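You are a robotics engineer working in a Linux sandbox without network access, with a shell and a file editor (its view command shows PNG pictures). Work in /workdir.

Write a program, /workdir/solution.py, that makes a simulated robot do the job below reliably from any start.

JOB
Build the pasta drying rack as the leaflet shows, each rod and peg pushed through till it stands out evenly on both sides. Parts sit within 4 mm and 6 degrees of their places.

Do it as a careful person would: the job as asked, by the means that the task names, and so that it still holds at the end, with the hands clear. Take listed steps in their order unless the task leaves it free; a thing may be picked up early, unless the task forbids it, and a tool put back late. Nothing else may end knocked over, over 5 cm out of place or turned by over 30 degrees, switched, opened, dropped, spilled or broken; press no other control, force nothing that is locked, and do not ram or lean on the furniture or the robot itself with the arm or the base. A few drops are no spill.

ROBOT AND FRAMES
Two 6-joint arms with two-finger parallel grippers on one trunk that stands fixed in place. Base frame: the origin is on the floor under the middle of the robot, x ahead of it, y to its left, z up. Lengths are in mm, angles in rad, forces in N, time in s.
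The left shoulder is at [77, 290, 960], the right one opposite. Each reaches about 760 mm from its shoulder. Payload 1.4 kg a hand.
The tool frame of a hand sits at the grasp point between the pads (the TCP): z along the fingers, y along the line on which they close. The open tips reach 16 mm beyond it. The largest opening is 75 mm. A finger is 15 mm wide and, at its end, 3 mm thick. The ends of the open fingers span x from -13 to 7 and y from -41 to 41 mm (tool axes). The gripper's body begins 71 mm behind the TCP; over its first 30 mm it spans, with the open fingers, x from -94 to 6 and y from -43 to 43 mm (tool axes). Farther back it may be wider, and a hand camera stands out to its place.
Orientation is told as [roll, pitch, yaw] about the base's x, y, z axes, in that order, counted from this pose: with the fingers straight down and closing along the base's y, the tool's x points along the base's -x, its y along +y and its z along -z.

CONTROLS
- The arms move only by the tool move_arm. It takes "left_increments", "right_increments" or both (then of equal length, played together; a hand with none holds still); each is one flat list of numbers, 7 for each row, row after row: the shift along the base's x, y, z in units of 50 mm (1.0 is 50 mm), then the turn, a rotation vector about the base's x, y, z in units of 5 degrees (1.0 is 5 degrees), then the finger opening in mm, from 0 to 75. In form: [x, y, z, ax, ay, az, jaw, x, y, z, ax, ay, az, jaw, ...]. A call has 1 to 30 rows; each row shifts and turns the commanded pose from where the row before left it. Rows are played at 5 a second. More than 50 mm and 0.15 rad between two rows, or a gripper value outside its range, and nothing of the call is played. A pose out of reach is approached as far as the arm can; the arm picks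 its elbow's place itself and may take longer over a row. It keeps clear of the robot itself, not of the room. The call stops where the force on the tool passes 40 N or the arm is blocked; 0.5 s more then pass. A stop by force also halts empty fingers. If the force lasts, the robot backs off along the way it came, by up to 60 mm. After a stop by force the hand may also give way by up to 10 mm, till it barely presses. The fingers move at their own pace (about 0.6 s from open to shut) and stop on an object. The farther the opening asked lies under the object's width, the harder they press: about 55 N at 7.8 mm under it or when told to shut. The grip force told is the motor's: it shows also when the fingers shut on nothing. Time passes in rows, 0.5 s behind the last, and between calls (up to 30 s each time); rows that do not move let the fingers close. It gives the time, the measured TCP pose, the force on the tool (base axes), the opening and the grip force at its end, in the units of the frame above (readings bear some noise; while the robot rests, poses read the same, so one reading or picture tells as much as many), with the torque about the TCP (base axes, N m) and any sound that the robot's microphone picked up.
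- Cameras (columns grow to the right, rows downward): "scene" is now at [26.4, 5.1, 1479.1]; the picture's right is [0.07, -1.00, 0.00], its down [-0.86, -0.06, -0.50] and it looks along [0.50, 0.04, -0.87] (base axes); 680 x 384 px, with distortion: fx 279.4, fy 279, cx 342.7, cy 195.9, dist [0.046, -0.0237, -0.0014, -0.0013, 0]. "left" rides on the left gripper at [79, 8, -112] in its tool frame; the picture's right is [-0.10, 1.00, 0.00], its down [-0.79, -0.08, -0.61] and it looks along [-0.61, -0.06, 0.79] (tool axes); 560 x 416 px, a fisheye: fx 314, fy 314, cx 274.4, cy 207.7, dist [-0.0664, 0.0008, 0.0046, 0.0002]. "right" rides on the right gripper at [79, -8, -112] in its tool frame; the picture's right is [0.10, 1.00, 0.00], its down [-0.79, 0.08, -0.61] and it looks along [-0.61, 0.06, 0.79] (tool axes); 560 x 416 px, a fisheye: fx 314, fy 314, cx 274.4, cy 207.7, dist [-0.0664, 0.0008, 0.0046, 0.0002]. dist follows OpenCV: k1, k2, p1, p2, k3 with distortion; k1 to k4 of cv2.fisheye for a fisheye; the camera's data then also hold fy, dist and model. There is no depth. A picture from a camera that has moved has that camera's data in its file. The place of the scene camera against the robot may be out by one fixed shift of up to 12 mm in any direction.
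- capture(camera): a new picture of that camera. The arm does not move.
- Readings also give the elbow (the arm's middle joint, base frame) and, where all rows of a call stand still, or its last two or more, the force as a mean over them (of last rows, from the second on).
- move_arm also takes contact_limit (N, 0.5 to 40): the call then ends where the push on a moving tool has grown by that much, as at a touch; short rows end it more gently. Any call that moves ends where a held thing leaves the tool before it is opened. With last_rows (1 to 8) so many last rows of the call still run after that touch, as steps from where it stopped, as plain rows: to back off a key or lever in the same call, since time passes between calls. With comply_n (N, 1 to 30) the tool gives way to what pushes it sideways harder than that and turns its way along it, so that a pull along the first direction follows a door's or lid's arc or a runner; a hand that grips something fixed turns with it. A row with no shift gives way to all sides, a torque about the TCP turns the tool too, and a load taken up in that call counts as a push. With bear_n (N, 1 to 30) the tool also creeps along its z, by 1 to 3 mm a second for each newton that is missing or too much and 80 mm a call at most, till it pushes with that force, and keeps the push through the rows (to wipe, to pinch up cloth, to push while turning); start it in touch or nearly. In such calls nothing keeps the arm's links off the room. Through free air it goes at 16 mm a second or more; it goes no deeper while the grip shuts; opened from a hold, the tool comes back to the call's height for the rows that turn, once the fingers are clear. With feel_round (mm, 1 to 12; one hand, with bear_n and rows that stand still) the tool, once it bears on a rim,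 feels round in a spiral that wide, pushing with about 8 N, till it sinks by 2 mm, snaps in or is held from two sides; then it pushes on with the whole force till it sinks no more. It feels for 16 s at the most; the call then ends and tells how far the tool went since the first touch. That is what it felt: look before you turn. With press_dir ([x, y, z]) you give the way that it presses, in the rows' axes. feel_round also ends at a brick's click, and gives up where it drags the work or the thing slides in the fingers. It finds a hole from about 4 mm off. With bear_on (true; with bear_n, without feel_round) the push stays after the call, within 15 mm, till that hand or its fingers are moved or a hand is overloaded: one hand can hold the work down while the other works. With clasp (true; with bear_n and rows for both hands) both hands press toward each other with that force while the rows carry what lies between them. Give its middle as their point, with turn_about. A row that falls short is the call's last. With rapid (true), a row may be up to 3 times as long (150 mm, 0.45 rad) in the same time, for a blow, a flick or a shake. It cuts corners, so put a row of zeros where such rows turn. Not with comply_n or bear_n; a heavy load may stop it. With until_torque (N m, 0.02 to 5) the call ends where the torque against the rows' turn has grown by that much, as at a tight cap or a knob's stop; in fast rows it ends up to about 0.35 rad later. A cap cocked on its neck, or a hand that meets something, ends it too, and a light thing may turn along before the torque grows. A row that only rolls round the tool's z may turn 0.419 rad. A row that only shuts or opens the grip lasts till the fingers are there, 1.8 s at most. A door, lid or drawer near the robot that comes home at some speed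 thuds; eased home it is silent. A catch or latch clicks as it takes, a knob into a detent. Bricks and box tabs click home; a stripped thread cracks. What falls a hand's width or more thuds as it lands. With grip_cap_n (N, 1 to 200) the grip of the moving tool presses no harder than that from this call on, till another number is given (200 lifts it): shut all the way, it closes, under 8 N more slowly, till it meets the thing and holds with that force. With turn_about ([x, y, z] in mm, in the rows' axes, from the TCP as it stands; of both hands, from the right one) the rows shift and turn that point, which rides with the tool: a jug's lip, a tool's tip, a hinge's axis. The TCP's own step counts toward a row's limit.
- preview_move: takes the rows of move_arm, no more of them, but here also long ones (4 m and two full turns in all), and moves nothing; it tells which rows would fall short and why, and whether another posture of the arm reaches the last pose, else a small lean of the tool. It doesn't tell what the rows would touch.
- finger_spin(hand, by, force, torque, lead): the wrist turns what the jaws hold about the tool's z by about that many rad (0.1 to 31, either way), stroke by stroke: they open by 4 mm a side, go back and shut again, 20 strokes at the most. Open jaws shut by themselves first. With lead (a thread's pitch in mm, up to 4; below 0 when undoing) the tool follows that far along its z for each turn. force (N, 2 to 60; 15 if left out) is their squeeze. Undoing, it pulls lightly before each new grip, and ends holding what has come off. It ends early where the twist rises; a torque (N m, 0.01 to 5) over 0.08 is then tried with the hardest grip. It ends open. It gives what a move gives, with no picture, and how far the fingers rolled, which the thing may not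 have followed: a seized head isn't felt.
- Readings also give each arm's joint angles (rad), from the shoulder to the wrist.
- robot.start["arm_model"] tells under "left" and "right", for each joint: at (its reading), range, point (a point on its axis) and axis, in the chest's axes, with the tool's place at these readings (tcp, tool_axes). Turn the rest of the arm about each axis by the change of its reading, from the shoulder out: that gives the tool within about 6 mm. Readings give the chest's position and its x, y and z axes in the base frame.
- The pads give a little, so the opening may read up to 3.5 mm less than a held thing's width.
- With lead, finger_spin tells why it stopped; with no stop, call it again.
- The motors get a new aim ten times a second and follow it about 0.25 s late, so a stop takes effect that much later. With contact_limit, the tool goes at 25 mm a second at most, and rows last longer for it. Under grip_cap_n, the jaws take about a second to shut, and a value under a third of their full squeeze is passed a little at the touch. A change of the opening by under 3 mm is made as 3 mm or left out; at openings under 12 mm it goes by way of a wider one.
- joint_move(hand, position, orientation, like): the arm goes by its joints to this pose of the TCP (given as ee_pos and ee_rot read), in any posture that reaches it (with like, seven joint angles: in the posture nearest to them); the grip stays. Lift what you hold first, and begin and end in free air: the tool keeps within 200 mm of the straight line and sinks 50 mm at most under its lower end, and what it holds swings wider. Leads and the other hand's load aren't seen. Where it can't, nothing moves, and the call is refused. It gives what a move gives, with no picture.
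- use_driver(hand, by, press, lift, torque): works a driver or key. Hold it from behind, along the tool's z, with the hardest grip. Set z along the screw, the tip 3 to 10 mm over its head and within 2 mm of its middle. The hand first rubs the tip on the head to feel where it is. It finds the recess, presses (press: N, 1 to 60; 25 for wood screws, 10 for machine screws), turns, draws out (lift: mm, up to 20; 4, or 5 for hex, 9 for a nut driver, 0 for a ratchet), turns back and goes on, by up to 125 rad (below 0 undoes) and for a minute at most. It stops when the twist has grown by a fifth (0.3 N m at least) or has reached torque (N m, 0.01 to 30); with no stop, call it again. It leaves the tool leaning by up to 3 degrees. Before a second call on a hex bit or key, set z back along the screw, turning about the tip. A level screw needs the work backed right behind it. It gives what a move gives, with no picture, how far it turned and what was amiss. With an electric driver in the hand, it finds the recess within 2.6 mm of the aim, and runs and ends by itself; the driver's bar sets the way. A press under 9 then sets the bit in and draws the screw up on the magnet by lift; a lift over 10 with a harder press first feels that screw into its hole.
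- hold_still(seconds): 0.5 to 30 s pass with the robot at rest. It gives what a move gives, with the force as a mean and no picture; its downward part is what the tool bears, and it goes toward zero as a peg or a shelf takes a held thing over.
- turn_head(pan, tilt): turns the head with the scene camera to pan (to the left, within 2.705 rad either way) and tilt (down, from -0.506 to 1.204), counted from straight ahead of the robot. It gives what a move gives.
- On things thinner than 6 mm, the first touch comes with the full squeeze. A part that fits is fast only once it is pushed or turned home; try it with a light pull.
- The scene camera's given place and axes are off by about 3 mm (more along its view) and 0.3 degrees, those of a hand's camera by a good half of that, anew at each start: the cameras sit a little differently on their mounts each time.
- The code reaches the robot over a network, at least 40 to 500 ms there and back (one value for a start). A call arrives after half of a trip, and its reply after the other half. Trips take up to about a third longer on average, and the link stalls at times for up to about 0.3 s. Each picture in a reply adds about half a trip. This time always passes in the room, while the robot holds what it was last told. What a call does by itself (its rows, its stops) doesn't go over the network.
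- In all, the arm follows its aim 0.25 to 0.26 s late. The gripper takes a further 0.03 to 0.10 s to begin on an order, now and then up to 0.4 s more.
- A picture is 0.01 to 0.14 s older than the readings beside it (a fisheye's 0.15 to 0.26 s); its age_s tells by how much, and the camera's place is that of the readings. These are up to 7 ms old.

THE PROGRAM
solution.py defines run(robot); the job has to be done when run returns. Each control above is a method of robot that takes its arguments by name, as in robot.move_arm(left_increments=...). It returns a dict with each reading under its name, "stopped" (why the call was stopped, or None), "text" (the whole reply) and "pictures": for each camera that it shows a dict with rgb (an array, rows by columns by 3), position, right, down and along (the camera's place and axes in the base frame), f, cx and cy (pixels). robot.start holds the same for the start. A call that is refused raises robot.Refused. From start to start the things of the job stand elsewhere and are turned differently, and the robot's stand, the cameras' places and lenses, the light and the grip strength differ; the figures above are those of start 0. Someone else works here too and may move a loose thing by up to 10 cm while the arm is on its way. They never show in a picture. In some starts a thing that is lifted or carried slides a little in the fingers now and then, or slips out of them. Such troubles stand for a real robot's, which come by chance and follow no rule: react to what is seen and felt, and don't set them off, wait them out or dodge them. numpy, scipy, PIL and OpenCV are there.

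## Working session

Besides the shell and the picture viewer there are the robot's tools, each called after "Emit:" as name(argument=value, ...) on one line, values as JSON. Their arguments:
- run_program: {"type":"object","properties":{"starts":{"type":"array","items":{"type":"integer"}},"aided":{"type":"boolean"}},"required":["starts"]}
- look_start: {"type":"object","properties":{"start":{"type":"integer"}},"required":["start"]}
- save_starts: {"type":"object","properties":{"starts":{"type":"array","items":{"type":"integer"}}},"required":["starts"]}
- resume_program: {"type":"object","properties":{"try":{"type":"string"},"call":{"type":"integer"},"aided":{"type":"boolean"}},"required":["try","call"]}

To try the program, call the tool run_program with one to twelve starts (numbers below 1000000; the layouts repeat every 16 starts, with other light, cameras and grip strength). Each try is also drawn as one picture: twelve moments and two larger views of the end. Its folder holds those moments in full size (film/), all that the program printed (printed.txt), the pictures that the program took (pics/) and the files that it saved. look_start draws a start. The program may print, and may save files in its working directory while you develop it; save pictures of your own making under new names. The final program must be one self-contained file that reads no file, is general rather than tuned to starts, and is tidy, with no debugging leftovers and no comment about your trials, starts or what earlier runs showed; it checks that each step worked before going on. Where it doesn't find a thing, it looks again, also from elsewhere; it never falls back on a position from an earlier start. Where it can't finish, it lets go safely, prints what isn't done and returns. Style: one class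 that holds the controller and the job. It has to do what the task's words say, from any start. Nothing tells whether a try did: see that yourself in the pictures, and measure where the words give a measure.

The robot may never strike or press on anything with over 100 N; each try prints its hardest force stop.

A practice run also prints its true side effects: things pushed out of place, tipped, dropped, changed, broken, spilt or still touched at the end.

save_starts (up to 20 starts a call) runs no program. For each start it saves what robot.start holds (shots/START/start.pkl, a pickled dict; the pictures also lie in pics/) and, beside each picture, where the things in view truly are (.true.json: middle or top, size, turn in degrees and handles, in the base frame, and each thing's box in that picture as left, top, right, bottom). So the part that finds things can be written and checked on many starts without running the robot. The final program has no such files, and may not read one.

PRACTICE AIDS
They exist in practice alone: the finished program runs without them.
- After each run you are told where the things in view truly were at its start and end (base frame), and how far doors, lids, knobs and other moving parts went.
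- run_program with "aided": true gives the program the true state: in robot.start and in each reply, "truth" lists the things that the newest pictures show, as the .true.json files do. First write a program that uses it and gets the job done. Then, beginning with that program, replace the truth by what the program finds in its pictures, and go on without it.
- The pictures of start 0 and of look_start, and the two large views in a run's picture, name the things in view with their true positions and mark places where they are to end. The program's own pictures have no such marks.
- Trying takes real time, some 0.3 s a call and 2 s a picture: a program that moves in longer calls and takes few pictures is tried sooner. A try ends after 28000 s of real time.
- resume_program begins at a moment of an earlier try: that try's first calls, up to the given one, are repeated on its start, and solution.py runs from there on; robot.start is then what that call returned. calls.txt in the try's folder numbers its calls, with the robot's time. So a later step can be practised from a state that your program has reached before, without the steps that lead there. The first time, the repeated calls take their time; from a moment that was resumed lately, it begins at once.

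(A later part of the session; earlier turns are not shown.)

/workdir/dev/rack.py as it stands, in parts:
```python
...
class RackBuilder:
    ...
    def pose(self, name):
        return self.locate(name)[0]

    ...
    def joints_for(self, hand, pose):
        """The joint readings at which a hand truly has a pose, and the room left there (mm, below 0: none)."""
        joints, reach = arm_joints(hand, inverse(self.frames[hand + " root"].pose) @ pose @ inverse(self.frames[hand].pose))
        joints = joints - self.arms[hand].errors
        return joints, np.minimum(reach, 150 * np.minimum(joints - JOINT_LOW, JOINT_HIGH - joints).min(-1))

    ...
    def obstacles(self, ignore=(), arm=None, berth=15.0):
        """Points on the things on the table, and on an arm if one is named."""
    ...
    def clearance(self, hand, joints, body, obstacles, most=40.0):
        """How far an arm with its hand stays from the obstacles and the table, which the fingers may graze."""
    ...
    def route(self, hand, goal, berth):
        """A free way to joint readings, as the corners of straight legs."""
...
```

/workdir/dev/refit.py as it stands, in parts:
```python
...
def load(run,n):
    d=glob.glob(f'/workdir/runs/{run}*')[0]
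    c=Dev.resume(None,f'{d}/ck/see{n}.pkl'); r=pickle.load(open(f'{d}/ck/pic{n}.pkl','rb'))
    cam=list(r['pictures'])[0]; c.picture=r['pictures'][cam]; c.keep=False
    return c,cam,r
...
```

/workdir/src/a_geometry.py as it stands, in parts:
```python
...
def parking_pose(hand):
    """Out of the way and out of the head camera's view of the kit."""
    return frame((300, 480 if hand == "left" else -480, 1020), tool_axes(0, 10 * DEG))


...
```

```bash
cd /workdir && cat src/f_holding.py src/g_fitting.py
```

```text
    # ---------------------------------------------------------------- taking and handing over

    def rate_grips(self, hand, name, options, courses, margin):
        """For each grip with which a hand can take a part along one of some courses, and get in and out
        at its end: a rating, and the number of the best course."""
        kind, rated = self.frames[name].kind, {}
        obstacles, itself = self.obstacles([name]), np.c_[SHAPES[kind].skin, np.zeros(len(SHAPES[kind].skin))]
        obstacles = obstacles[cdist(obstacles[:, :3], courses[0, -1:, :3, 3])[:, 0] < 420]
        bodies = {width: self.body(hand, width + PLAY[kind]) for width in {grip.width for grip in options}}
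        for index, grip in enumerate(options):
            body = bodies[grip.width]
            if self.body_clearance(body, grip.pose, itself, 6) < 5:
                continue
            poses = courses @ grip.pose
            joints, room = self.joints_for(hand, np.concatenate([poses, poses[:, -1:] @ frame(-45 * EZ)], 1))
            room = np.where(np.abs(np.diff(joints, axis=1)).max((1, 2)) < 1, room.min(1), 0)
            for way in np.argsort(-room)[:(room > 5 + min(margin, 3)).sum()]:
                rating, least = grip.rating - 150 / room[way], 12.0
                if index in rated and rating + least <= rated[index][0] + 0.5:
                    break
                for step in np.roll(joints[way, ::-1], -1, 0):
                    least = self.clearance(hand, step, body, obstacles, least) if least >= margin else least
                if least >= margin and (index not in rated or rating + least > rated[index][0]):
                    rated[index] = rating + least, way
        return rated

    def find_meeting(self, name, giver, given, taker, taken):
        """A pose of a part in the air at which both hands' grips can be had, and the symmetry for the taker's."""
        kind, count = self.frames[name].kind, 1500
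        giving, taking = self.body(giver, given.width + PLAY[kind]), self.body(taker, taken.width + 2 * PLAY[kind])
        obstacles, meetings, apart = self.obstacles([name]), [], 9 if kind == "peg" else 20
        for symmetry in symmetries(kind)[::3 if kind in ROUND else 1]:
            grip = symmetry @ taken.pose
            points = np.c_[carry(given.pose, giving.points), np.zeros(len(giving.points))]
            if min(self.body_clearance(taking, grip @ frame(-back * EZ), points, 20) for back in (0, 40)) < apart:
                continue
            poses = np.tile(np.eye(4), (count, 1, 1))
            poses[:, :3, :3] = Rotation.random(count, self.random).as_matrix()
            poses[:, :3, 3] = self.random.uniform((330, -130, 900), (520, 130, 1060), (count, 3))
            reached = [self.joints_for(hand, poses @ tool @ frame(-back * EZ))
                       for hand, tool in ((giver, given.pose), (taker, grip)) for back in (0, 55)]
            room = np.min([room for _, room in reached], 0)
            meetings += [(room[k], poses[k], symmetry, reached[0][0][k], reached[2][0][k]) for k in np.nonzero(room > 20)[0]]
        loaded = self.body(giver, given.width, (kind, inverse(given.pose)))
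        for _, pose, symmetry, first, second in sorted(meetings, key=lambda meeting: meeting[1][2, 3] / 6 - meeting[0])[:40]:
            crowd = np.r_[obstacles, self.arm_points(giver, first, giving)]
            if self.clearance(giver, first, loaded, obstacles) > 35 and self.clearance(taker, second, taking, obstacles) > 35 \
                    and self.clearance(taker, second, taking, crowd) > apart - 2:
                return pose, symmetry
        return None

    def holder(self, name):
        return next((hand for hand in HANDS if self.arms[hand].holds == name), None)

    def present_grip(self, hand):
        return SimpleNamespace(pose=inverse(self.load(hand)[1]), width=self.arms[hand].width, rating=0)

    def take(self, name, options, then, courses=None):
        """Grasps a part so that it can go to a pose (then) and, if possible, along one of the courses. Gives the hand."""
        kind, plans = self.frames[name].kind, []
        twins = symmetries(kind)
        for margin, hand in product((2.5, 0.0), HANDS):
            if plans and not margin:
                break
            picks = self.rate_grips(hand, name, options, np.stack([then @ twins, self.pose(name) @ twins], 1), margin)
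            usable = [options[index] for index in picks]
            places = {} if courses is None else self.rate_grips(hand, name, usable, courses, MARGIN[kind])
            for k, (grip, (rating, way)) in enumerate(zip(usable, picks.values())):
                plans.append((rating + (places[k][0] if k in places else -25), hand, grip, twins[way]))
        if not plans:
            raise Trouble(f"no hand can take the {name} where it is")
        _, hand, grip, twin = max(plans, key=lambda plan: plan[0])
        self.attach(name, self.frames[name].parent, twin)
        self.park(OTHER[hand])
        self.grasp(hand, name, grip)
        return hand

    def pick(self, name, courses):
        pose, kind = self.pose(name), self.frames[name].kind
        self.rests = {}
        if kind in ROUND and 17 < self.frames[name].pose[2, 3] < 25:
            level = turn(EZ * np.arctan2(-pose[0, 1], pose[1, 1]))
            self.rests[kind + " rest"] = frame((*pose[:2, 3], self.pose("table")[2, 3] + 3), level)
        hand = self.take(name, grips(kind), shifted(pose, 50 * EZ), courses)
        self.line(hand, shifted(self.pose(hand), 60 * EZ), 10, 0.8)
        self.check_hold(hand)

    def grasp(self, hand, name, grip):
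        """Closes a hand on a part, after a look at it with the fingers as wide open as there is room for."""
        arm, entry, start = self.arms[hand], self.frames[name], self.pose(name) @ grip.pose @ frame(-50 * EZ)
        narrow = min(grip.width + PLAY[entry.kind] * (1 if entry.parent == "table" else 2), 75)
        joints, obstacles = self.joints_for(hand, start)[0], self.obstacles()
        wide = max([narrow] + [gap for gap in (45, 60, 75) if self.clearance(hand, joints, self.body(hand, gap), obstacles) > 8])
        self.set_jaw(hand, min(wide, arm.jaw))
        self.travel(hand, start)
        self.set_jaw(hand, wide)
        self.allow_move(name, 0.7)
        self.expect(hand, name)
        self.set_jaw(hand, narrow)
        for back, learn in ((25, 1), (0, 0.7), (0, 0.5), (0, 0.5), (0, 0.5)):
            goal = self.pose(name) @ grip.pose @ frame(-back * EZ)
            if self.stroke(hand, goal, goal[:3, 2], 22 if back else 32, learn):
                raise Trouble(f"the fingers ran into something at the {name}")
            if back:
                self.expect(hand, name)
            miss = offset(inverse(goal) @ self.pose(hand))
            self.note("grasp", name, back, miss[:3])
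            if not back and (np.abs(miss[:3]) < (3, 2, 2)).all():
                break
        self.set_jaw(hand, 0)
        self.note("closed", name, arm.gap)
        if not grip.width - 4.5 < arm.gap < grip.width + 2:
            raise Lost([name])
        arm.holds, arm.width = name, grip.width
        self.seat_in_hand(hand)

    def seat_in_hand(self, hand):
        """Tells the filter that a part lies flat between the pads, and that it may have slid along them."""
        name = self.arms[hand].holds
        kind, pose = self.load(hand)
        across = pose[:3, np.abs(pose[1, :3]).argmax()]
        axes = turn(np.cross(across * np.sign(across[1]), EY)) @ pose[:3, :3]
        pinch = carry(inverse(pose), (0, 0, 8))
        self.add_frame(name, hand, frame((np.array((0, 0, 8)) - axes @ pinch) * (1, 0, 1), axes), np.zeros(6), kind)
        self.allow_slip(hand, 1.0)

    def allow_slip(self, hand, size):
        name = self.arms[hand].holds
        kind, pose = self.load(hand)
        across = np.abs(pose[1, :3]) > 0.7
        spread = size * np.r_[np.where(across, 0.3, 2.0), np.where(across, 2.0, 0.3)]
        if self.arms[hand].squeeze == LIGHT_GRIP:
            spread[3:] = 4 * size
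        spread[4] *= kind not in ROUND
        self.loosen(name, spread, about=carry(inverse(pose), (0, 0, 8)))

    def check_hold(self, hand):
        arm = self.arms[hand]
        if arm.gap < arm.width - 5:
            raise Trouble(f"the {arm.holds} slipped out of the fingers")

    def release(self, hand, parent):
        """Opens a hand and draws it back; what it held now rides on another frame."""
        arm = self.arms[hand]
        name, arm.holds = arm.holds, None
        if self.frames[name].parent == hand:
            self.attach(name, parent)
        self.withdraw(hand, arm.width + PLAY[self.frames[name].kind])

    def withdraw(self, hand, jaw):
        self.set_jaw(hand, jaw)
        self.line(hand, self.pose(hand) @ frame(-45 * EZ), 10, 0.6)

    def lay_down(self, hand):
        """Puts what a hand holds on a bare place of the table."""
        arm, (kind, load) = self.arms[hand], self.load(hand)
        self.park(*HANDS)
        picture = self.robot.capture(camera="scene")["pictures"]["scene"]
        places, colours = top_view(picture, self.pose("scene camera"), TABLE_Z, 5.0, *WORK_AREA)
        bare, twins = places[binary_erosion(warmth(colours) < -0.05, iterations=4)], symmetries(kind)
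        body, obstacles = self.body(hand, arm.width + PLAY[kind]), self.obstacles([arm.holds], OTHER[hand])
        for place in self.random.permutation(np.tile(bare, (2, 1))):
            axes, middle, _ = LIES[kind][-1 if kind in ROUND else self.random.integers(2)]
            pose = frame(place + (middle + 1) * EZ, turn(self.random.uniform(0, 2 * np.pi) * EZ) @ axes) @ self.random.choice(twins)
            tools = np.array([shifted(pose, 60 * EZ), pose]) @ inverse(load)
            joints, room = self.joints_for(hand, tools)
            if room.min() > 40 and self.clearance(hand, joints[1], body, obstacles) > 2 \
                    and cdist(carry(pose, SHAPES[kind].skin[::5])[:, :2], bare[:, :2]).min(1).max() < 5:
                self.travel(hand, tools[0])
                self.line(hand, tools[1], 6)
                self.release(hand, "table")
                return
        raise Trouble(f"there is no room to lay the {arm.holds} down")

    def hand_over(self, name, pose, twin, grip):
        giver = self.holder(name)
        self.travel(giver, pose @ inverse(self.load(giver)[1]))
        self.check_hold(giver)
        self.attach(name, giver, twin)
        self.grasp(OTHER[giver], name, grip)
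        self.release(giver, OTHER[giver])
        self.check_hold(OTHER[giver])
        self.park(giver)

    # ---------------------------------------------------------------- fitting

    def tool_for(self, hand, pose):
        """The hand's pose that gives what it holds a pose."""
        return pose @ inverse(self.load(hand)[1])

    def hosts(self, slot):
        """What a slot's part goes into or onto: a part for each of its tips."""
        if slot.kind in ("upright", "rod"):
            return ["base" if slot.kind == "upright" else "beam"]
        uprights = [other.part for other in self.slots[:2] if other.x * slot.x >= 0]
        return uprights if slot.twin[1, 1] > 0 else uprights[::-1]

    def site(self, slot):
        """A slot's pose, from where its hosts are."""
        base, host = self.pose("base"), self.pose(self.hosts(slot)[0])
        if slot.kind == "beam":
            far, near = (carry(self.pose(other.part), TOP_Z * EZ) for other in self.slots[:2])
            along, across = unit(far - near), unit(np.cross(base[:3, 2], far - near))
            return frame((far + near) / 2, np.c_[along, across, np.cross(along, across)]) @ frame((BEAM_Z - UPRIGHT_Z - TOP_Z) * EZ)
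        at = {"upright": (slot.x, 0, UPRIGHT_Z), "peg": (0, 0, PEG_HOLE_Z), "rod": (slot.x, 0, 0)}[slot.kind]
        return host @ nearest_twin("base", inverse(host) @ base) @ frame(at)

    def aim(self, slot, short):
        """The pose of a slot's part when it is short of home by so much."""
        return self.site(slot) @ slot.twin @ frame(-short * SEATS[slot.kind].way)

    def misses(self, slot):
        """For each tip of a slot's part, how far it is beside its hole's axis and how far short of home."""
        seat, pose = SEATS[slot.kind], inverse(self.aim(slot, 0)) @ self.pose(slot.part)
        miss = carry(pose, seat.tips) - seat.tips
        self.note("tip", slot.part, *(miss + seat.deep * seat.way), turn_of(pose) / DEG,
                  *[self.doubt(slot.part, host, tip)[:3] for host, tip in zip(self.hosts(slot), seat.tips)])
        return np.linalg.norm(np.cross(miss, seat.way), axis=1), -miss @ seat.way

    def in_hole(self, slot):
        """Whether a slot's part has gone in, at least by its tips."""
        slot.twin = nearest_twin(slot.kind, inverse(self.site(slot)) @ self.pose(slot.part))
        aside, short = self.misses(slot)
        return aside.max() < 4 + SHAPES[slot.kind].radius / 15 * (slot.kind == "rod") and np.abs(short).max() < SEATS[slot.kind].deep - 4

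    def thread(self, slot):
        """Tells the filter that a rod or peg that has gone in runs through its hole."""
        if slot.kind in ROUND:
            host, home = self.hosts(slot)[0], self.aim(slot, 0)
            pose = inverse(home) @ self.pose(slot.part)
            at = min(-pose[1, 3], ROUND[slot.kind][1] - 4) * EY
            on_axis = frame(carry(pose, at) * EY, pose[:3, :3])
            self.assume(slot.part, host, inverse(self.pose(host)) @ home @ on_axis, (0.4, None, 0.4, None, None, None), at)

    def allow_sway(self, size):
        """Allows that a touch has shifted the base and has rocked what stands on it."""
        self.loosen("base", size * np.array([0.8, 0.8, 0.1, 0.15, 0.05, 0.2]))
        for name in self.parts():
            kind, parent = self.frames[name].kind, self.frames[name].parent
            if (kind, parent) == ("upright", "base"):
                self.loosen(name, size * np.array([0.1, 0.1, 0.2, 0.5, 0.4, 0.4]), about=FOOT_Z * EZ)
            elif (kind, parent) == ("beam", "base"):
                self.loosen(name, size * np.array([1, 0.1, 0.1, 0.7, 0.05, 0.5]), about=(FOOT_Z + UPRIGHT_Z - BEAM_Z) * EZ)
            elif (kind, parent) == ("upright", "beam"):
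                self.loosen(name, size * np.array([0.05, 0.05, 0.02, 0.25, 0.25, 0.1]), about=(BEAM_Z - UPRIGHT_Z) * EZ)

    def watch(self, hand, slot, size=1.0):
        """Both hands' cameras follow up a move of a held part that may have touched the rack. Gives its misses."""
        self.check_hold(hand)
        self.allow_slip(hand, size / 4)
        self.allow_sway(size)
        if self.arms[hand].squeeze == LIGHT_GRIP:
            self.thread(slot)
        lost = [self.see(camera, [slot.part, *self.hosts(slot)]) for camera in (OTHER[hand], hand)]
        if lost[0] and (lost[1] or self.see(OTHER[hand], lost[0])):
            raise Lost(lost[0])
        return self.misses(slot)

    def take_up_watch(self, hand, slot):
        """The free hand finds a place, out of the other's way, from which it sees the held part and its hosts."""
        seat, body = SEATS[slot.kind], self.body(hand, self.arms[hand].gap, self.load(hand))
        tools = np.array([self.tool_for(hand, self.aim(slot, short)) for short in (seat.deep + 10, seat.deep / 2, -10)])
        keep_off = np.vstack([self.arm_points(hand, joints, body, 15) for joints in self.joints_for(hand, tools)[0]])
        for host, tip in zip(self.hosts(slot), seat.tips):
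            self.sight(OTHER[hand], [slot.part, host], tip, keep_off)

    def courses(self, slot, stop=0.0):
        """For each symmetry of a slot's part, poses on its way in till it is short of home by a stop."""
        seat = SEATS[slot.kind]
        steps = [frame(-short * seat.way) for short in (seat.deep + 30, seat.deep / 2 + 15, stop)]
        return self.site(slot) @ symmetries(slot.kind)[:, None] @ steps

    def stop(self, slot):
        """How far short of home a slot's part has to be let go: a peg that is held at its middle needs a new grip."""
        hand = self.holder(slot.part)
        by_end = hand and carry(self.present_grip(hand).pose, 12 * EZ)[1] < -20
        return PEG_REGRIP if slot.kind == "peg" and not by_end else 0.0

    def bring(self, slot):
        """Gets a slot's part into a hand that can take it to its place. Gives that hand."""
        name, options = slot.part, grips(slot.kind, by_end=True)
        if not self.holder(name):
            self.pick(name, self.courses(slot, self.stop(slot)))
        for _ in range(3):
            giver = self.holder(name)
            given, taker = self.present_grip(giver), OTHER[giver]
            rated = self.rate_grips(giver, name, [given], self.courses(slot, self.stop(slot)), MARGIN[slot.kind] - 5)
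            if rated:
                slot.twin = symmetries(slot.kind)[rated[0][1]]
                return giver
            rated = self.rate_grips(taker, name, options, self.courses(slot), MARGIN[slot.kind])
            order = sorted(rated, key=lambda k: -rated[k][0]) or self.random.permutation(len(options))
            for index in order[:60]:
                meeting = self.find_meeting(name, giver, given, taker, options[index])
                if meeting:
                    self.hand_over(name, *meeting, options[index])
                    break
        raise Trouble(f"no hand can take the {name} to its place")

    def present(self, slot):
        """Brings a slot's part before its hole. Gives the hand that holds it."""
        seat, hand = SEATS[slot.kind], self.bring(slot)
        self.travel(hand, self.tool_for(hand, self.aim(slot, seat.deep + 28)))
        self.check_hold(hand)
        self.allow_slip(hand, 1.0)
        self.see(hand, [slot.part])
        self.take_up_watch(hand, slot)
        return hand

    def enter(self, hand, slot):
        """Sets the tips of a held part into their holes: strokes to the rim till one ends in line, then a push."""
        seat = SEATS[slot.kind]
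        for attempt in range(14):
            aim = self.aim(slot, seat.deep - (1.5 if attempt else -4))
            if self.stroke(hand, self.tool_for(hand, aim), aim[:3, :3] @ seat.way, learn=0.5 if attempt else 1):
                raise Trouble(f"the {slot.part} ran into something")
            aside, short = self.watch(hand, slot, 0.15)
            if aside.max() < 1.1 + 0.07 * attempt and short.min() < seat.deep + 1.2:
                self.line(hand, self.tool_for(hand, self.aim(slot, seat.deep - 12)), 4)
                depth = seat.deep - self.watch(hand, slot)[1]
                if depth.min() > 4:
                    return
                host, tip = self.hosts(slot)[depth.argmin()], seat.tips[depth.argmin()]
                on_rim = self.relation(slot.part, host, tip + (0.3 - depth.min()) * seat.way)[0]
                self.assume(slot.part, host, on_rim, [0.4 if share else None for share in seat.way] + [None] * 3, tip)
        raise Trouble(f"the {slot.part} does not go into its hole")

    def drive(self, hand, slot):
        """Pushes a held part on along its hole, as far as the grip allows. A light grip keeps rods and pegs from binding."""
        seat, ahead = SEATS[slot.kind], 0.0
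        goal = self.stop(slot) if slot.kind in ROUND else -4
        short = self.misses(slot)[1].mean()
        for _ in range(14):
            if abs(short - goal) < (1.3 if goal == 0 else 5):
                return
            if slot.kind in ROUND and self.arms[hand].squeeze != LIGHT_GRIP:
                self.set_jaw(hand, 0, LIGHT_GRIP)
            if np.linalg.norm(turn_of(inverse(self.aim(slot, 0)) @ self.pose(slot.part))) > 2 * DEG:
                self.line(hand, self.tool_for(hand, self.aim(slot, short)), 3)
            target = short + (goal - short) / np.ceil(abs(short - goal) / seat.step)
            self.line(hand, self.tool_for(hand, self.aim(slot, target - ahead)), 5)
            short = self.watch(hand, slot)[1].mean()
            self.note("drive", target, ahead, short)
            if short - target + ahead > 13:
                self.line(hand, self.tool_for(hand, self.aim(slot, min(short + 10, seat.deep - 8))), 5)
                short, target, ahead = self.watch(hand, slot)[1].mean(), None, 0.0
            else:
                ahead = np.clip(ahead + 0.7 * (short - target), -6, 8)
        raise Trouble(f"the {slot.part} jams")

    def inspect(self, slot):
        """Looks how far a part that no hand holds has gone in: from where the hands are, then from other places."""
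        seat, name, hosts, ends, seen = SEATS[slot.kind], slot.part, self.hosts(slot), 0.0, False
        hands = sorted(HANDS, key=lambda hand: np.linalg.norm(self.pose(hand)[:3, 3] - self.pose(name)[:3, 3]))
        self.allow_move(name, 1.5)
        self.thread(slot)
        for attempt, hand in enumerate(hands * 3):
            lost = self.look(hand, [name, hosts[0]]) if attempt > 1 else self.see(hand, [name, *hosts])
            self.note("inspect", name, lost, np.round(self.fits[name], 2))
            if lost:
                self.allow_move(name, 2)
            seen |= name not in lost and self.fits[name].length > 50
            ends = 0.0 if lost else ends + self.fits[name].ends
            sure = max(self.doubt(name, host, tip)[:3] @ np.abs(seat.way) for host, tip in zip(hosts, seat.tips)) < 0.7
            if attempt and not lost and sure and (slot.kind not in ROUND or ends > 8):
                return
        raise Trouble(f"cannot see how far the {name} has gone in") if seen else Lost([name])

    def fill(self, slot, slack):
        """Fits a slot's part, from whatever state it is in, till it is seen to be home within some slack (mm)."""
        for attempt in range(5):
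            hand = self.holder(slot.part)
            if not hand and self.in_hole(slot):
                self.inspect(slot)
                if self.in_hole(slot) and np.abs(self.misses(slot)[1]).max() < min(slack + 0.4 * attempt, 3.3):
                    return
            if not self.in_hole(slot):
                hand = self.present(slot)
                self.enter(hand, slot)
            else:
                hand = hand or self.take(slot.part, grips(slot.kind, by_end=True), self.aim(slot, 0))
                self.in_hole(slot)
                self.thread(slot)
                self.see(hand, [slot.part])
                self.take_up_watch(hand, slot)
            self.drive(hand, slot)
            self.let_go(hand, slot)
        raise Trouble(f"the {slot.part} does not get home")

    def let_go(self, hand, slot):
        self.release(hand, self.hosts(slot)[0] if slot.kind in ROUND else "base")
```

```bash
cd /workdir && cat src/h_job.py dev/harness.py solution.py dev/ed.py
```

```text
    # ---------------------------------------------------------------- the job

    def choose(self, slot):
        """Gives a slot a loose part of its kind: the nearest one, after a trouble the next."""
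        if slot.part and self.frames[slot.part].parent != "table":
            return
        if "base" in self.missing() or not self.loose(slot.kind):
            self.survey()
        loose = self.loose(slot.kind)
        if "base" in self.missing() or not loose:
            raise Trouble("cannot find: " + ", ".join(self.missing()))
        slot.part = loose[slot.troubles % len(loose)]

    def loose(self, kind):
        names = [name for name in self.parts() if (self.frames[name].kind, self.frames[name].parent) == (kind, "table")]
        return sorted(names, key=lambda name: self.pose(name)[0, 3])

    def settle(self, slot):
        """Tells the filter how an upright or the beam sits once it is home. The uprights then sway with the beam."""
        if slot.kind == "upright":
            foot = inverse(self.pose("base")) @ self.aim(slot, 0) @ frame(FOOT_Z * EZ)
            self.assume(slot.part, "base", foot, (0.3, 0.3, 0.2, 1, 1, 1), FOOT_Z * EZ)
        elif slot.kind == "beam":
            seat = frame(BEAM_Z * EZ) @ nearest_twin("beam", self.frames["beam"].pose)
            self.assume("beam", "base", seat, (2, 3, 0.3, 1, 0.15, 1.5))
            for other in self.slots[:2]:
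                self.attach(other.part, "beam")

    def free_hands(self, slot):
        """Gets the hands out of whatever they were doing: a part that is well in its hole stays there."""
        for hand, arm in self.arms.items():
            fitting = arm.holds and arm.holds == slot.part and "base" in self.parts()
            depth = SEATS[slot.kind].deep - self.misses(slot)[1].max() if fitting and self.near_hole(slot) else -99
            if depth > 9 and self.in_hole(slot):
                self.let_go(hand, slot)
            elif arm.holds and arm.gap < arm.width - 5:
                self.forget(arm.holds)
                arm.holds = None
            elif depth > -15:
                self.set_jaw(hand, 0)
                self.line(hand, shifted(self.pose(hand), -30 * self.pose(slot.part)[:3, :3] @ SEATS[slot.kind].way), 6)
            elif not arm.holds and self.clearance(hand, arm.joints, self.body(hand, arm.gap), self.obstacles()) < 15:
                self.withdraw(hand, max(arm.jaw, arm.gap + 14))

    def near_hole(self, slot):
        self.in_hole(slot)
        return self.misses(slot)[0].max() < 20

    def find_again(self, name):
        """Looks from several places for a part that is held or fitted. Gives whether it is still about there."""
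        hands = [hand for hand in HANDS if not self.arms[hand].holds]
        for size, hand in zip((2, 4, 6, 8), hands * 4):
            self.allow_move(name, size)
            lost = self.look(hand, [name, "base"])
            if name not in lost and self.fits[name].length > 50:
                return True
            if "base" in lost and size == 4 and not self.holder(name):
                self.forget("base")
                self.survey()
        return False

    def recover(self, slot, trouble):
        """After a trouble, finds out where the parts have got to."""
        self.free_hands(slot)
        for name in trouble.names if isinstance(trouble, Lost) else ():
            entry = self.frames[name]
            if entry.kind and entry.parent == "table":
                for other in self.loose(entry.kind):
                    self.forget(other)
            elif entry.kind and "base" in self.parts() and not self.find_again(name):
                if self.holder(name):
                    self.lay_down(self.holder(name))
                self.forget(name)
        if self.missing():
            self.survey()
        for hand, arm in self.arms.items():
            if arm.holds and (slot.troubles % 4 == 0 or slot is not self.next_slot()):
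                self.lay_down(hand)
        self.park(*[hand for hand, arm in self.arms.items() if not arm.holds])

    def next_slot(self):
        return next((slot for slot in self.slots if not slot.done), None)

    def work_off(self, slack):
        """Fills the open slots in their order."""
        slot = trouble = None
        while self.next_slot():
            try:
                if trouble:
                    self.recover(slot, trouble)
                slot, trouble = self.next_slot(), None
                self.choose(slot)
                self.fill(slot, slack[slot.kind])
                self.settle(slot)
                slot.done = True
                self.note("done", slot.part)
            except (Trouble, self.robot.Refused) as error:
                print(f"Trouble: {error}.")
                slot.troubles, trouble = slot.troubles + 1, error
                if slot.troubles > MOST_TROUBLES:
                    raise

    def leave(self):
        """Lets go safely and takes the hands clear."""
        if self.next_slot():
            self.free_hands(self.next_slot())
        for hand, arm in self.arms.items():
            if arm.holds:
                self.lay_down(hand)
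        self.park(*HANDS)

    def build(self):
        """Builds the rack, then checks every peg and rod once more."""
        try:
            self.take_reading(self.robot.turn_head(pan=0.0, tilt=1.0))
            picture = self.robot.capture(camera="scene")["pictures"]["scene"]
            self.add_frame("scene camera", None, camera_pose(picture), (7, 7, 8, 0.35, 0.35, 0.35))
            self.work_off(FIRST_SLACK)
            for slot in self.slots:
                slot.done = slot.kind not in ROUND
            self.work_off(LAST_SLACK)
        except (Trouble, self.robot.Refused):
            print("Giving up.")
        try:
            self.leave()
        except (Trouble, self.robot.Refused) as error:
            print(f"Not done: the hands are not clear, as {error}.")
        undone = [f"the {slot.kind} at {slot.x:.0f} mm along the base" for slot in self.slots if not slot.done]
        print("Not done, or not confirmed: " + ", ".join(undone) + "." if undone else "The rack is built.")

    def note(self, *what):
        pass


def run(robot):
    RackBuilder(robot).build()
"""dev only: logging robot, checkpoints, overlays"""
from util import *
import os, traceback
T0=time.time()
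class Bot:
    def __init__(s,robot,n=0): s.r=robot; s.start=robot.start; s.Refused=robot.Refused; s.n=n; s.last=robot.start; s.truth={}
    def __getattr__(s,k):
        f=getattr(s.r,k)
        def call(**kw):
            r=f(**kw); s.n+=1; s.last=r
            odd=[l for l in r.get('text','').split('\n') if l and not l.startswith(('time_s','left_','right_','chest','head','truth')) and 'joints allow a turn' not in l]
            if odd and k!='capture': print(f'[{s.n}] TEXT',' / '.join(odd)[:300])
            if r.get('stopped'): print(f'[{s.n}] STOPPED',k,r['stopped'])
            return r
        return call
class Dev(RackBuilder):
    quiet=False; prev=''; ndone=0
    def note(s,*w):
        n=s.robot.n
        if w[0]=='see':
            _,cam,pic,fits=w
            os.makedirs('ov',exist_ok=True)
            try: cv2.imwrite(f'ov/{n:03d}_{cam}.jpg',overlay(s,cam,pic)[:,:,::-1])
            except Exception: pass
            if not s.quiet or any(sh<.7 and l>50 for sh,l,_ in fits.values()): print(f'[{n}] see {cam}',' '.join(f"{k.replace(' ','')[:2]+k[-1]}:{sh:.2f}/{l:.0f}" for k,(sh,l,_) in fits.items() if l>50 and (sh<.8 or l>400)))
        elif w[0]=='done': s.checkpoint('done%d'%s.ndone,quiet=True); s.ndone+=1; print(f'[{n}] DONE',w[1],'t=%.0f real=%.0f'%(s.reading['time_s'],time.time()-T0))
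        else:
            line=' '.join(map(str,(f'[{n}]',*w)))
            if line!=s.prev: print(line)
            s.prev=line
    def see(s,camera,*a,**k):
        if s.keep: s.checkpoint(f'see{s.robot.n+1}',quiet=True)
        r=super().see(camera,*a,**k)
        if s.keep: pickle.dump(s.robot.last,open(f'ck/pic{s.robot.n}.pkl','wb'))
        return r
    keep=True
    def checkpoint(s,tag,quiet=False):
        os.makedirs('ck',exist_ok=True)
        d={k:v for k,v in s.__dict__.items() if k not in('robot','last_fit')}
        d['reading']={k:v for k,v in d['reading'].items() if k!='pictures'}
        st={'pictures':{c:{k:(v if k!='rgb' else np.zeros(v.shape[:2]+(0,))) for k,v in p.items()} for c,p in s.robot.start['pictures'].items()}}
        pickle.dump((d,s.robot.n,st),open(f'ck/{tag}.pkl','wb'))
        if not quiet: print(f'[{s.robot.n}] checkpoint',tag,'t=%.0f'%s.reading['time_s'])
    @classmethod
    def resume(cls,robot,path):
        d,n,st=pickle.load(open(path,'rb')); c=cls.__new__(cls); c.__dict__.update(d)
        c.robot=Bot(robot,n) if robot else SimpleNamespace(n=n); c.robot.start=st; return c
def seed(c,things): seed_truth(c,things)
def compare(c,things):
    """filter minus truth for the parts"""
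    out=''
    for t in things:
        k=KIND.get(t['name']); N=[n for n in c.parts() if n.startswith(k or '?')]
        if N:
            n=min(N,key=lambda n:np.linalg.norm(c.pose(n)[:3,3]-t['centre'])); e=c.pose(n)[:3,3]-t['centre']
            out+=' %s(%.0f %.0f %.0f)'%(n[:2]+n[-1],*e)
    return out
def guarded(f):
    def run(robot):
        t=time.time()
        try: f(robot)
        except Exception: print(traceback.format_exc()[-1500:])
        print('real %.0f s'%(time.time()-t))
    return run

def full(robot,quiet=True):
    """whole job; the detailed log goes to log.txt, a digest to the output"""
    import sys,io,contextlib
    out=sys.stdout
    class Tee:
        def __init__(s): s.f=open('log.txt','w'); s.buf=''
        def write(s,t):
            s.f.write(t); s.f.flush(); s.buf+=t
            while '\n' in s.buf:
                l,s.buf=s.buf.split('\n',1)
                if not l.startswith('[') or 'STOPPED' in l: out.write(l[:200]+'\n')
        def flush(s): pass
    with contextlib.redirect_stdout(Tee()):
        t=time.time()
        try: robot()
        except Exception: print(traceback.format_exc()[-1200:])
        print('real %.0f s'%(time.time()-t))
import sys; sys.path.insert(0,'/workdir/dev')
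from harness import *
def run(robot):
    def go():
        c=Dev(Bot(robot)); c.quiet=True; c.build()
    full(go)
A,B,C,DS,D,E,F,G,H=['/workdir/src/'+n+'.py' for n in 'a_geometry b_head c_filter d_search d_seeing e_motion f_holding g_fitting h_job'.split()]
def sub(p,a,b):
    s=open(p).read(); assert s.count(a)==1,(p,s.count(a),a); open(p,'w').write(s.replace(a,b))
def method(p,name,text):
    """replace a whole method"""
    import re
    s=open(p).read(); a=s.index(f'    def {name}('); m=re.search(r'\n\n    (def |@|# ---)',s[a:]); b=a+m.start()+1 if m else len(s)
    open(p,'w').write(s[:a]+text.strip('\n')+'\n'+s[b:])
```

```bash
cd /workdir && grep -v ' see ' runs/027_start35/log.txt | awk -F'[][]' '($2+0)>=240 || $1!=""' | cut -c1-220 | head -150
```

```text
Trouble: the upright 1 jams.
[241] sight ['beam', 'upright 1'] [] [0.33 0.47 0.24]
[244] tip beam [-1.13  2.99  1.22] [-1.11  1.48  3.5 ] [0.55 0.58 0.39] [0.48 0.55 0.38] [0.44 0.59 0.27]
[247] tip beam [ 0.94  0.97 -1.04] [ 0.94  0.15 -1.18] [-0.24 -0.04  0.21] [0.51 0.47 0.37] [0.41 0.56 0.26]
[250] tip beam [-0.02 -0.   -2.54] [-0.02 -0.09 -2.06] [0.21 0.12 0.02] [0.53 0.43 0.37] [0.39 0.54 0.28]
[253] tip beam [ -0.69  -0.26 -12.16] [ -0.69  -1.11 -12.41] [-0.05 -0.06  0.22] [1.17 0.68 0.42] [0.5  0.71 0.36]
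[256] tip beam [ -1.16  -0.79 -26.63] [ -1.16  -0.9  -27.59] [-0.16 -0.25  0.03] [1.34 0.79 0.44] [0.51 0.78 0.43]
[256] drive 26.475218395068687 0.0 26.885948531714845
[259] tip beam [ -0.73  -0.12 -40.57] [ -0.72  -1.39 -41.69] [-0.1  -0.29  0.32] [0.79 0.34 0.38] [0.5  0.8  0.44]
[259] drive 11.442974265857423 0.28751109565231087 12.870723651869913
[262] tip beam [ -0.88   0.2  -53.98] [ -0.86  -2.72 -53.92] [-0.27  0.01  0.75] [0.72 0.31 0.4 ] [0.54 0.83 0.46]
[262] drive -4.0 1.2869356658610538 0.05179041484157931
[264] tip beam [ -0.88   0.2  -53.98] [ -0.86  -2.72 -53.92] [-0.27  0.01  0.75] [0.72 0.31 0.4 ] [0.54 0.83 0.46]
[265] inspect beam [] [  0.93 557.53   0.  ]
[266] inspect beam [] [  0.88 930.55   0.  ]
[266] tip beam [ -1.55  -0.65 -54.24] [ -1.54  -2.55 -53.81] [-0.08  0.11  0.49] [0.62 0.25 0.34] [0.62 0.89 0.5 ]
[266] DONE beam t=520 real=362
[266] tip peg 0 [  11.23 -205.26 -222.89] [ -0.32   0.74 -69.06] [1.86 2.76 0.84]
Trouble: no hand can take the peg 0 where it is.
[270] tip peg 1 [  99.45 -113.59 -207.33] [-0.39  0.14 23.09] [5.43 2.52 6.14]
[275] grasp peg 1 25 [1.4  1.64 0.68]
[276] grasp peg 1 0 [ 0.22  0.44 -0.03]
[277] closed peg 1 8.3
[285] sight ['peg 1', 'upright 0'] [] [0.57 0.54 0.35]
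[288] sight ['peg 1', 'upright 0'] [] [0.54 0.38 0.31]
[290] sight ['peg 1', 'upright 0'] [] [0.47 0.29 0.24]
[293] tip peg 1 [ 0.95 -4.    3.16] [ 0.19 -0.28 -0.12] [0.34 0.34 0.23]
[296] tip peg 1 [ 0.13  1.63 -1.37] [-0.07 -0.15 -0.16] [0.32 0.3  0.2 ]
[299] tip peg 1 [ 0.16  1.54 -1.61] [-0.26  0.13  0.17] [0.3  0.3  0.19]
[302] tip peg 1 [-0.53  1.29  0.12] [-0.05  0.16 -0.05] [0.27 0.27 0.17]
[305] tip peg 1 [-0.45 11.3  -0.36] [-0.19  0.21 -0.12] [0.29 0.37 0.31]
[307] tip peg 1 [-0.45 11.3  -0.36] [-0.19 -0.   -0.12] [0.29 0.37 0.31]
[308] inspect peg 1 [] [  0.8  110.47   3.44]
[309] inspect peg 1 [] [  0.87 130.46  -4.75]
[312] inspect peg 1 [] [  0.56 148.1   -5.53]
[315] inspect peg 1 [] [  0.95 159.5   -2.13]
[317] inspect peg 1 [] [  0.67 148.59  -4.52]
Trouble: no free way for the left hand.
Trouble: no free way for the left hand.
Trouble: no free way for the left hand.
Trouble: no free way for the left hand.
Trouble: no free way for the left hand.
Trouble: no free way for the left hand.
Trouble: no free way for the left hand.
Trouble: no free way for the left hand.
Giving up.
Not done: the hands are not clear, as no free way for the left hand.
Not done, or not confirmed: the peg at 112 mm along the base, the peg at -112 mm along the base, the rod at 76 mm along the base, the rod at 38 mm along the base, the rod at 0 mm along the base, the rod at -38 mm along t
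real 559 s
```

```bash
cd /workdir && cat dev/util.py dev/show.py dev/refit.py dev/build.py; ls runs/027_start35; df -h . | tail -1
```

```text
from rack import *
import pickle, json, glob, time
np.set_printoptions(suppress=True, precision=2, linewidth=200)
KIND={'rack base':'base','top beam':'beam','upright':'upright','locking peg':'peg','drying rod':'rod'}
def seed_truth(c,things,s=1.0):
    n={}
    for t in things:
        k=KIND.get(t['name'])
        if not k: continue
        n[k]=n.get(k,-1)+1; name=k if k in('base','beam') else f'{k} {n[k]}'
        y=t['yaw']*DEG; sp=(s,s,.1,.03,.03,.5*s)
        if k=='upright': R=turn(EZ*y)@np.array([[0,0,1.],[1,0,0],[0,1,0]]); sp=(s,.1,s,.03,.5*s,.03)
        else:
            y=(y+np.pi/2+np.pi/2)%np.pi-np.pi/2; R=turn(EZ*y)
        if k in ROUND: sp=(s,s,.5,.1,0,.5*s)
        c.add_frame(name,'table',frame(np.array(t['centre'])-(0,0,740),R),sp,k)
def true_things(i):
    T={}
    for cam in ['scene','left','right']:
        for t in json.load(open(f'/workdir/shots/{i}/pics/000_{cam}.true.json'))['things']: T[(t['name'],tuple(t['centre']))]=t
    return list(T.values())
def overlay(c,cam,pic,z=1,fit=None):
    im=cv2.resize(np.ascontiguousarray(pic['rgb']),None,fx=z,fy=z,interpolation=cv2.INTER_CUBIC)
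    e,good,miss=fit or c.last_fit
    for p,g in zip(e.pixels,good):
        u,v=((p+.5)*z-.5).round().astype(int); im[v,u]=(0,255,0) if g else (255,0,0)
        if not g or z>1: im[v:v+2,u:u+2]=im[v,u]
    return im if cam=='scene' else np.ascontiguousarray(im[::-1,::-1])
def mosaic(ims,cols=3,path='/workdir/pics/m.png',scale=1):
    h=max(i.shape[0] for i in ims); w=max(i.shape[1] for i in ims); rows=-(-len(ims)//cols)
    M=np.zeros((rows*h,cols*w,3),'u1')
    for k,i in enumerate(ims): M[k//cols*h:k//cols*h+i.shape[0],k%cols*w:k%cols*w+i.shape[1]]=i
    if scale!=1: M=cv2.resize(M,None,fx=scale,fy=scale,interpolation=cv2.INTER_AREA)
    cv2.imwrite(path,M[:,:,::-1])
def fmt(res): return ' '.join(f"{n.replace(' ','')[:1]+n.replace(' ','')[-1]}:{s:.2f}/{l:.0f}" for n,(s,l) in res.items() if l>20)
import sys,glob,cv2
from util import mosaic
import os
if os.path.exists('/workdir/pics/m.png'): os.remove('/workdir/pics/m.png')
d=sys.argv[1]; ims=[]
for n in sys.argv[2:]:
    f=glob.glob(f'/workdir/runs/{d}*/ov/{int(n):03d}_*') if n.isdigit() else glob.glob(f'/workdir/runs/{d}*/film/*{n[1:]}*')
    if not f: print('no',n); continue
    ims.append(cv2.imread(sorted(f)[0])[:,:,::-1])
mosaic(ims,min(len(ims),2 if len(ims) in(2,4) else 3))
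"""python refit.py RUN N [wanted,..] [zoom cx cy half]: redo a see offline"""
from harness import *
import sys
def load(run,n):
    d=glob.glob(f'/workdir/runs/{run}*')[0]
    c=Dev.resume(None,f'{d}/ck/see{n}.pkl'); r=pickle.load(open(f'{d}/ck/pic{n}.pkl','rb'))
    cam=list(r['pictures'])[0]; c.picture=r['pictures'][cam]; c.keep=False
    return c,cam,r
if __name__=='__main__':
    os.chdir('/tmp')
    c,cam,r=load(sys.argv[1],int(sys.argv[2])); W=sys.argv[3].split(',') if len(sys.argv)>3 else []
    pic=c.picture; e=c.expected_edges(cam,pic,c.parts()); z=4
    a=overlay(c,cam,pic,z,(e,np.ones(len(e.pixels),bool),None))
    before={n:c.pose(n) for n in W}
    print(c.see(cam,W,fresh=False),{k:np.round(v,2) for k,v in c.fits.items() if v.length>20})
    for n in W: print(n,offset(inverse(before[n])@c.pose(n))*(1,1,1,57,57,57))
    c.fit_picture(cam,pic,c.parts()); b=overlay(c,cam,pic,z)
    u,v=project(pic,carry(inverse(c.pose(cam+' camera')),c.pose(W[0])[:3,3])); u,v=(559-u)*z,(415-v)*z; H=int(sys.argv[4])*z if len(sys.argv)>4 else 90*z
    u,v=int(np.clip(u,H,560*z-H)),int(np.clip(v,H,416*z-H))
    mosaic([x[v-H:v+H,u-H:u+H] for x in (a,b)],2)
import glob
open('/workdir/dev/rack.py','w').write(''.join(open(f).read() for f in sorted(glob.glob('/workdir/src/*.py'))))
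calls.txt
ck
film
film.png
log.txt
ov
pics
printed.txt
solution.py
/dev/vda        252G  3.8G   78G   5% /
```

```bash
cd /workdir/dev && cat > t17.py <<'E'
from refit import *
c,cam,r=load('027_start35',317)
hand='left'; arm=c.arms[hand]
print(cam,c.pose('left')[:3,3],c.pose('right')[:3,3],arm.joints,arm.gap)
for berth in (15,):
    body,ob=c.body(hand,arm.gap),c.obstacles([None],'right',berth)
    print('clear',c.clearance(hand,arm.joints,body,ob), c.clearance(hand,arm.joints,body,c.obstacles()))
    g=c.joints_for(hand,parking_pose(hand)); print(g, c.clearance(hand,g[0],body,ob))
    t=time.time(); print(c.route(hand,g[0],berth),time.time()-t)
hand='right'; arm=c.arms[hand]
body,ob=c.body(hand,arm.gap),c.obstacles([None],'left',15)
print('clear',c.clearance(hand,arm.joints,body,ob), c.clearance(hand,arm.joints,body,c.obstacles()))
g=c.joints_for(hand,parking_pose(hand)); print(g, c.clearance(hand,g[0],body,ob))
t=time.time(); print(c.route(hand,g[0],15),time.time()-t)
E
python t17.py; python show.py 027_start35 308 309 312 315 317 305; tail -8 ../runs/027_start35/calls.txt | cut -c1-150; ls ../runs/027_start35/film
```

```text
right [449.98  -8.18 903.42] [ 447.3    40.53 1027.29] [-1.05  0.85  1.72 -0.54  1.37  1.14] 74.8
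clear 25.62460770725994 25.62460770725994
(array([ 0.62,  0.1 ,  1.53,  1.33, -0.07,  0.62]), np.float64(31.515912378668844)) 40.0
None 4.166232585906982
clear 29.649124595431488 29.649124595431488
(array([-0.61,  0.09,  1.55,  1.32,  0.05, -0.56]), np.float64(31.656943956239825)) 40.0
[array([ 0.86,  0.61,  0.93,  0.97, -0.34, -0.21]), array([ 0.3 ,  0.35,  1.09,  0.66,  0.22, -0.46]), array([-0.61,  0.09,  1.55,  1.32,  0.05, -0.56])] 0.08230185508728027
310 679.6 s move_arm
311 681.5 s move_arm
312 681.7 s capture
313 690.9 s move_arm
314 692.6 s move_arm
315 692.9 s capture
316 698.5 s move_arm
317 698.7 s capture
00_0s.png
01_15s.png
02_53s.png
03_84s.png
04_123s.png
05_167s.png
06_219s.png
07_277s.png
08_345s.png
09_461s.png
10_569s.png
11_699s.png
```

View /workdir/pics/m.png

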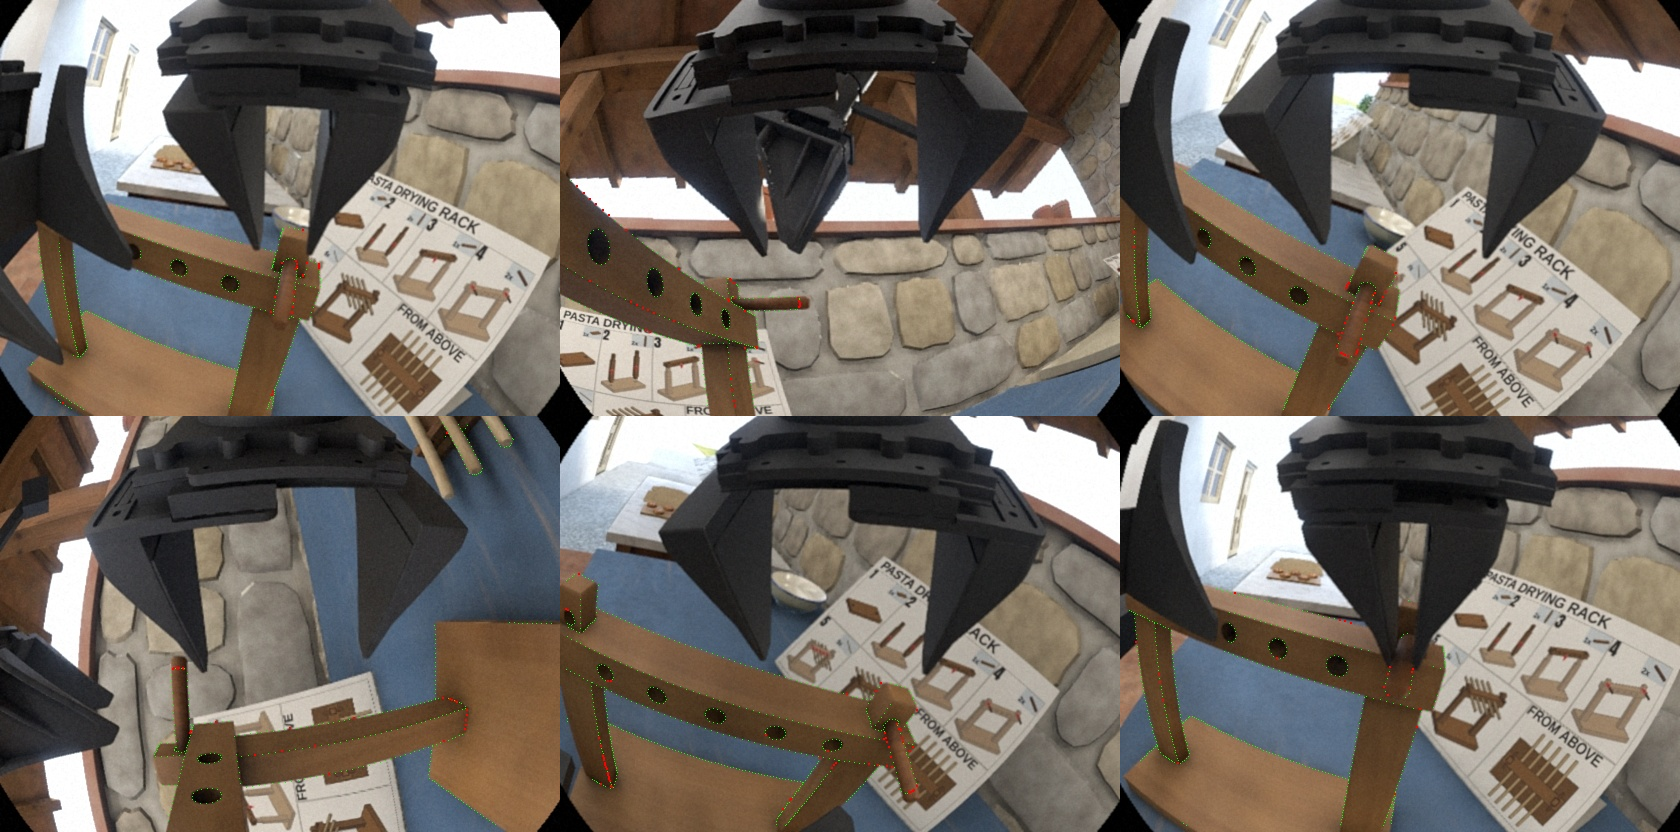

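View /workdir/runs/027_start35/film/11_699s.png

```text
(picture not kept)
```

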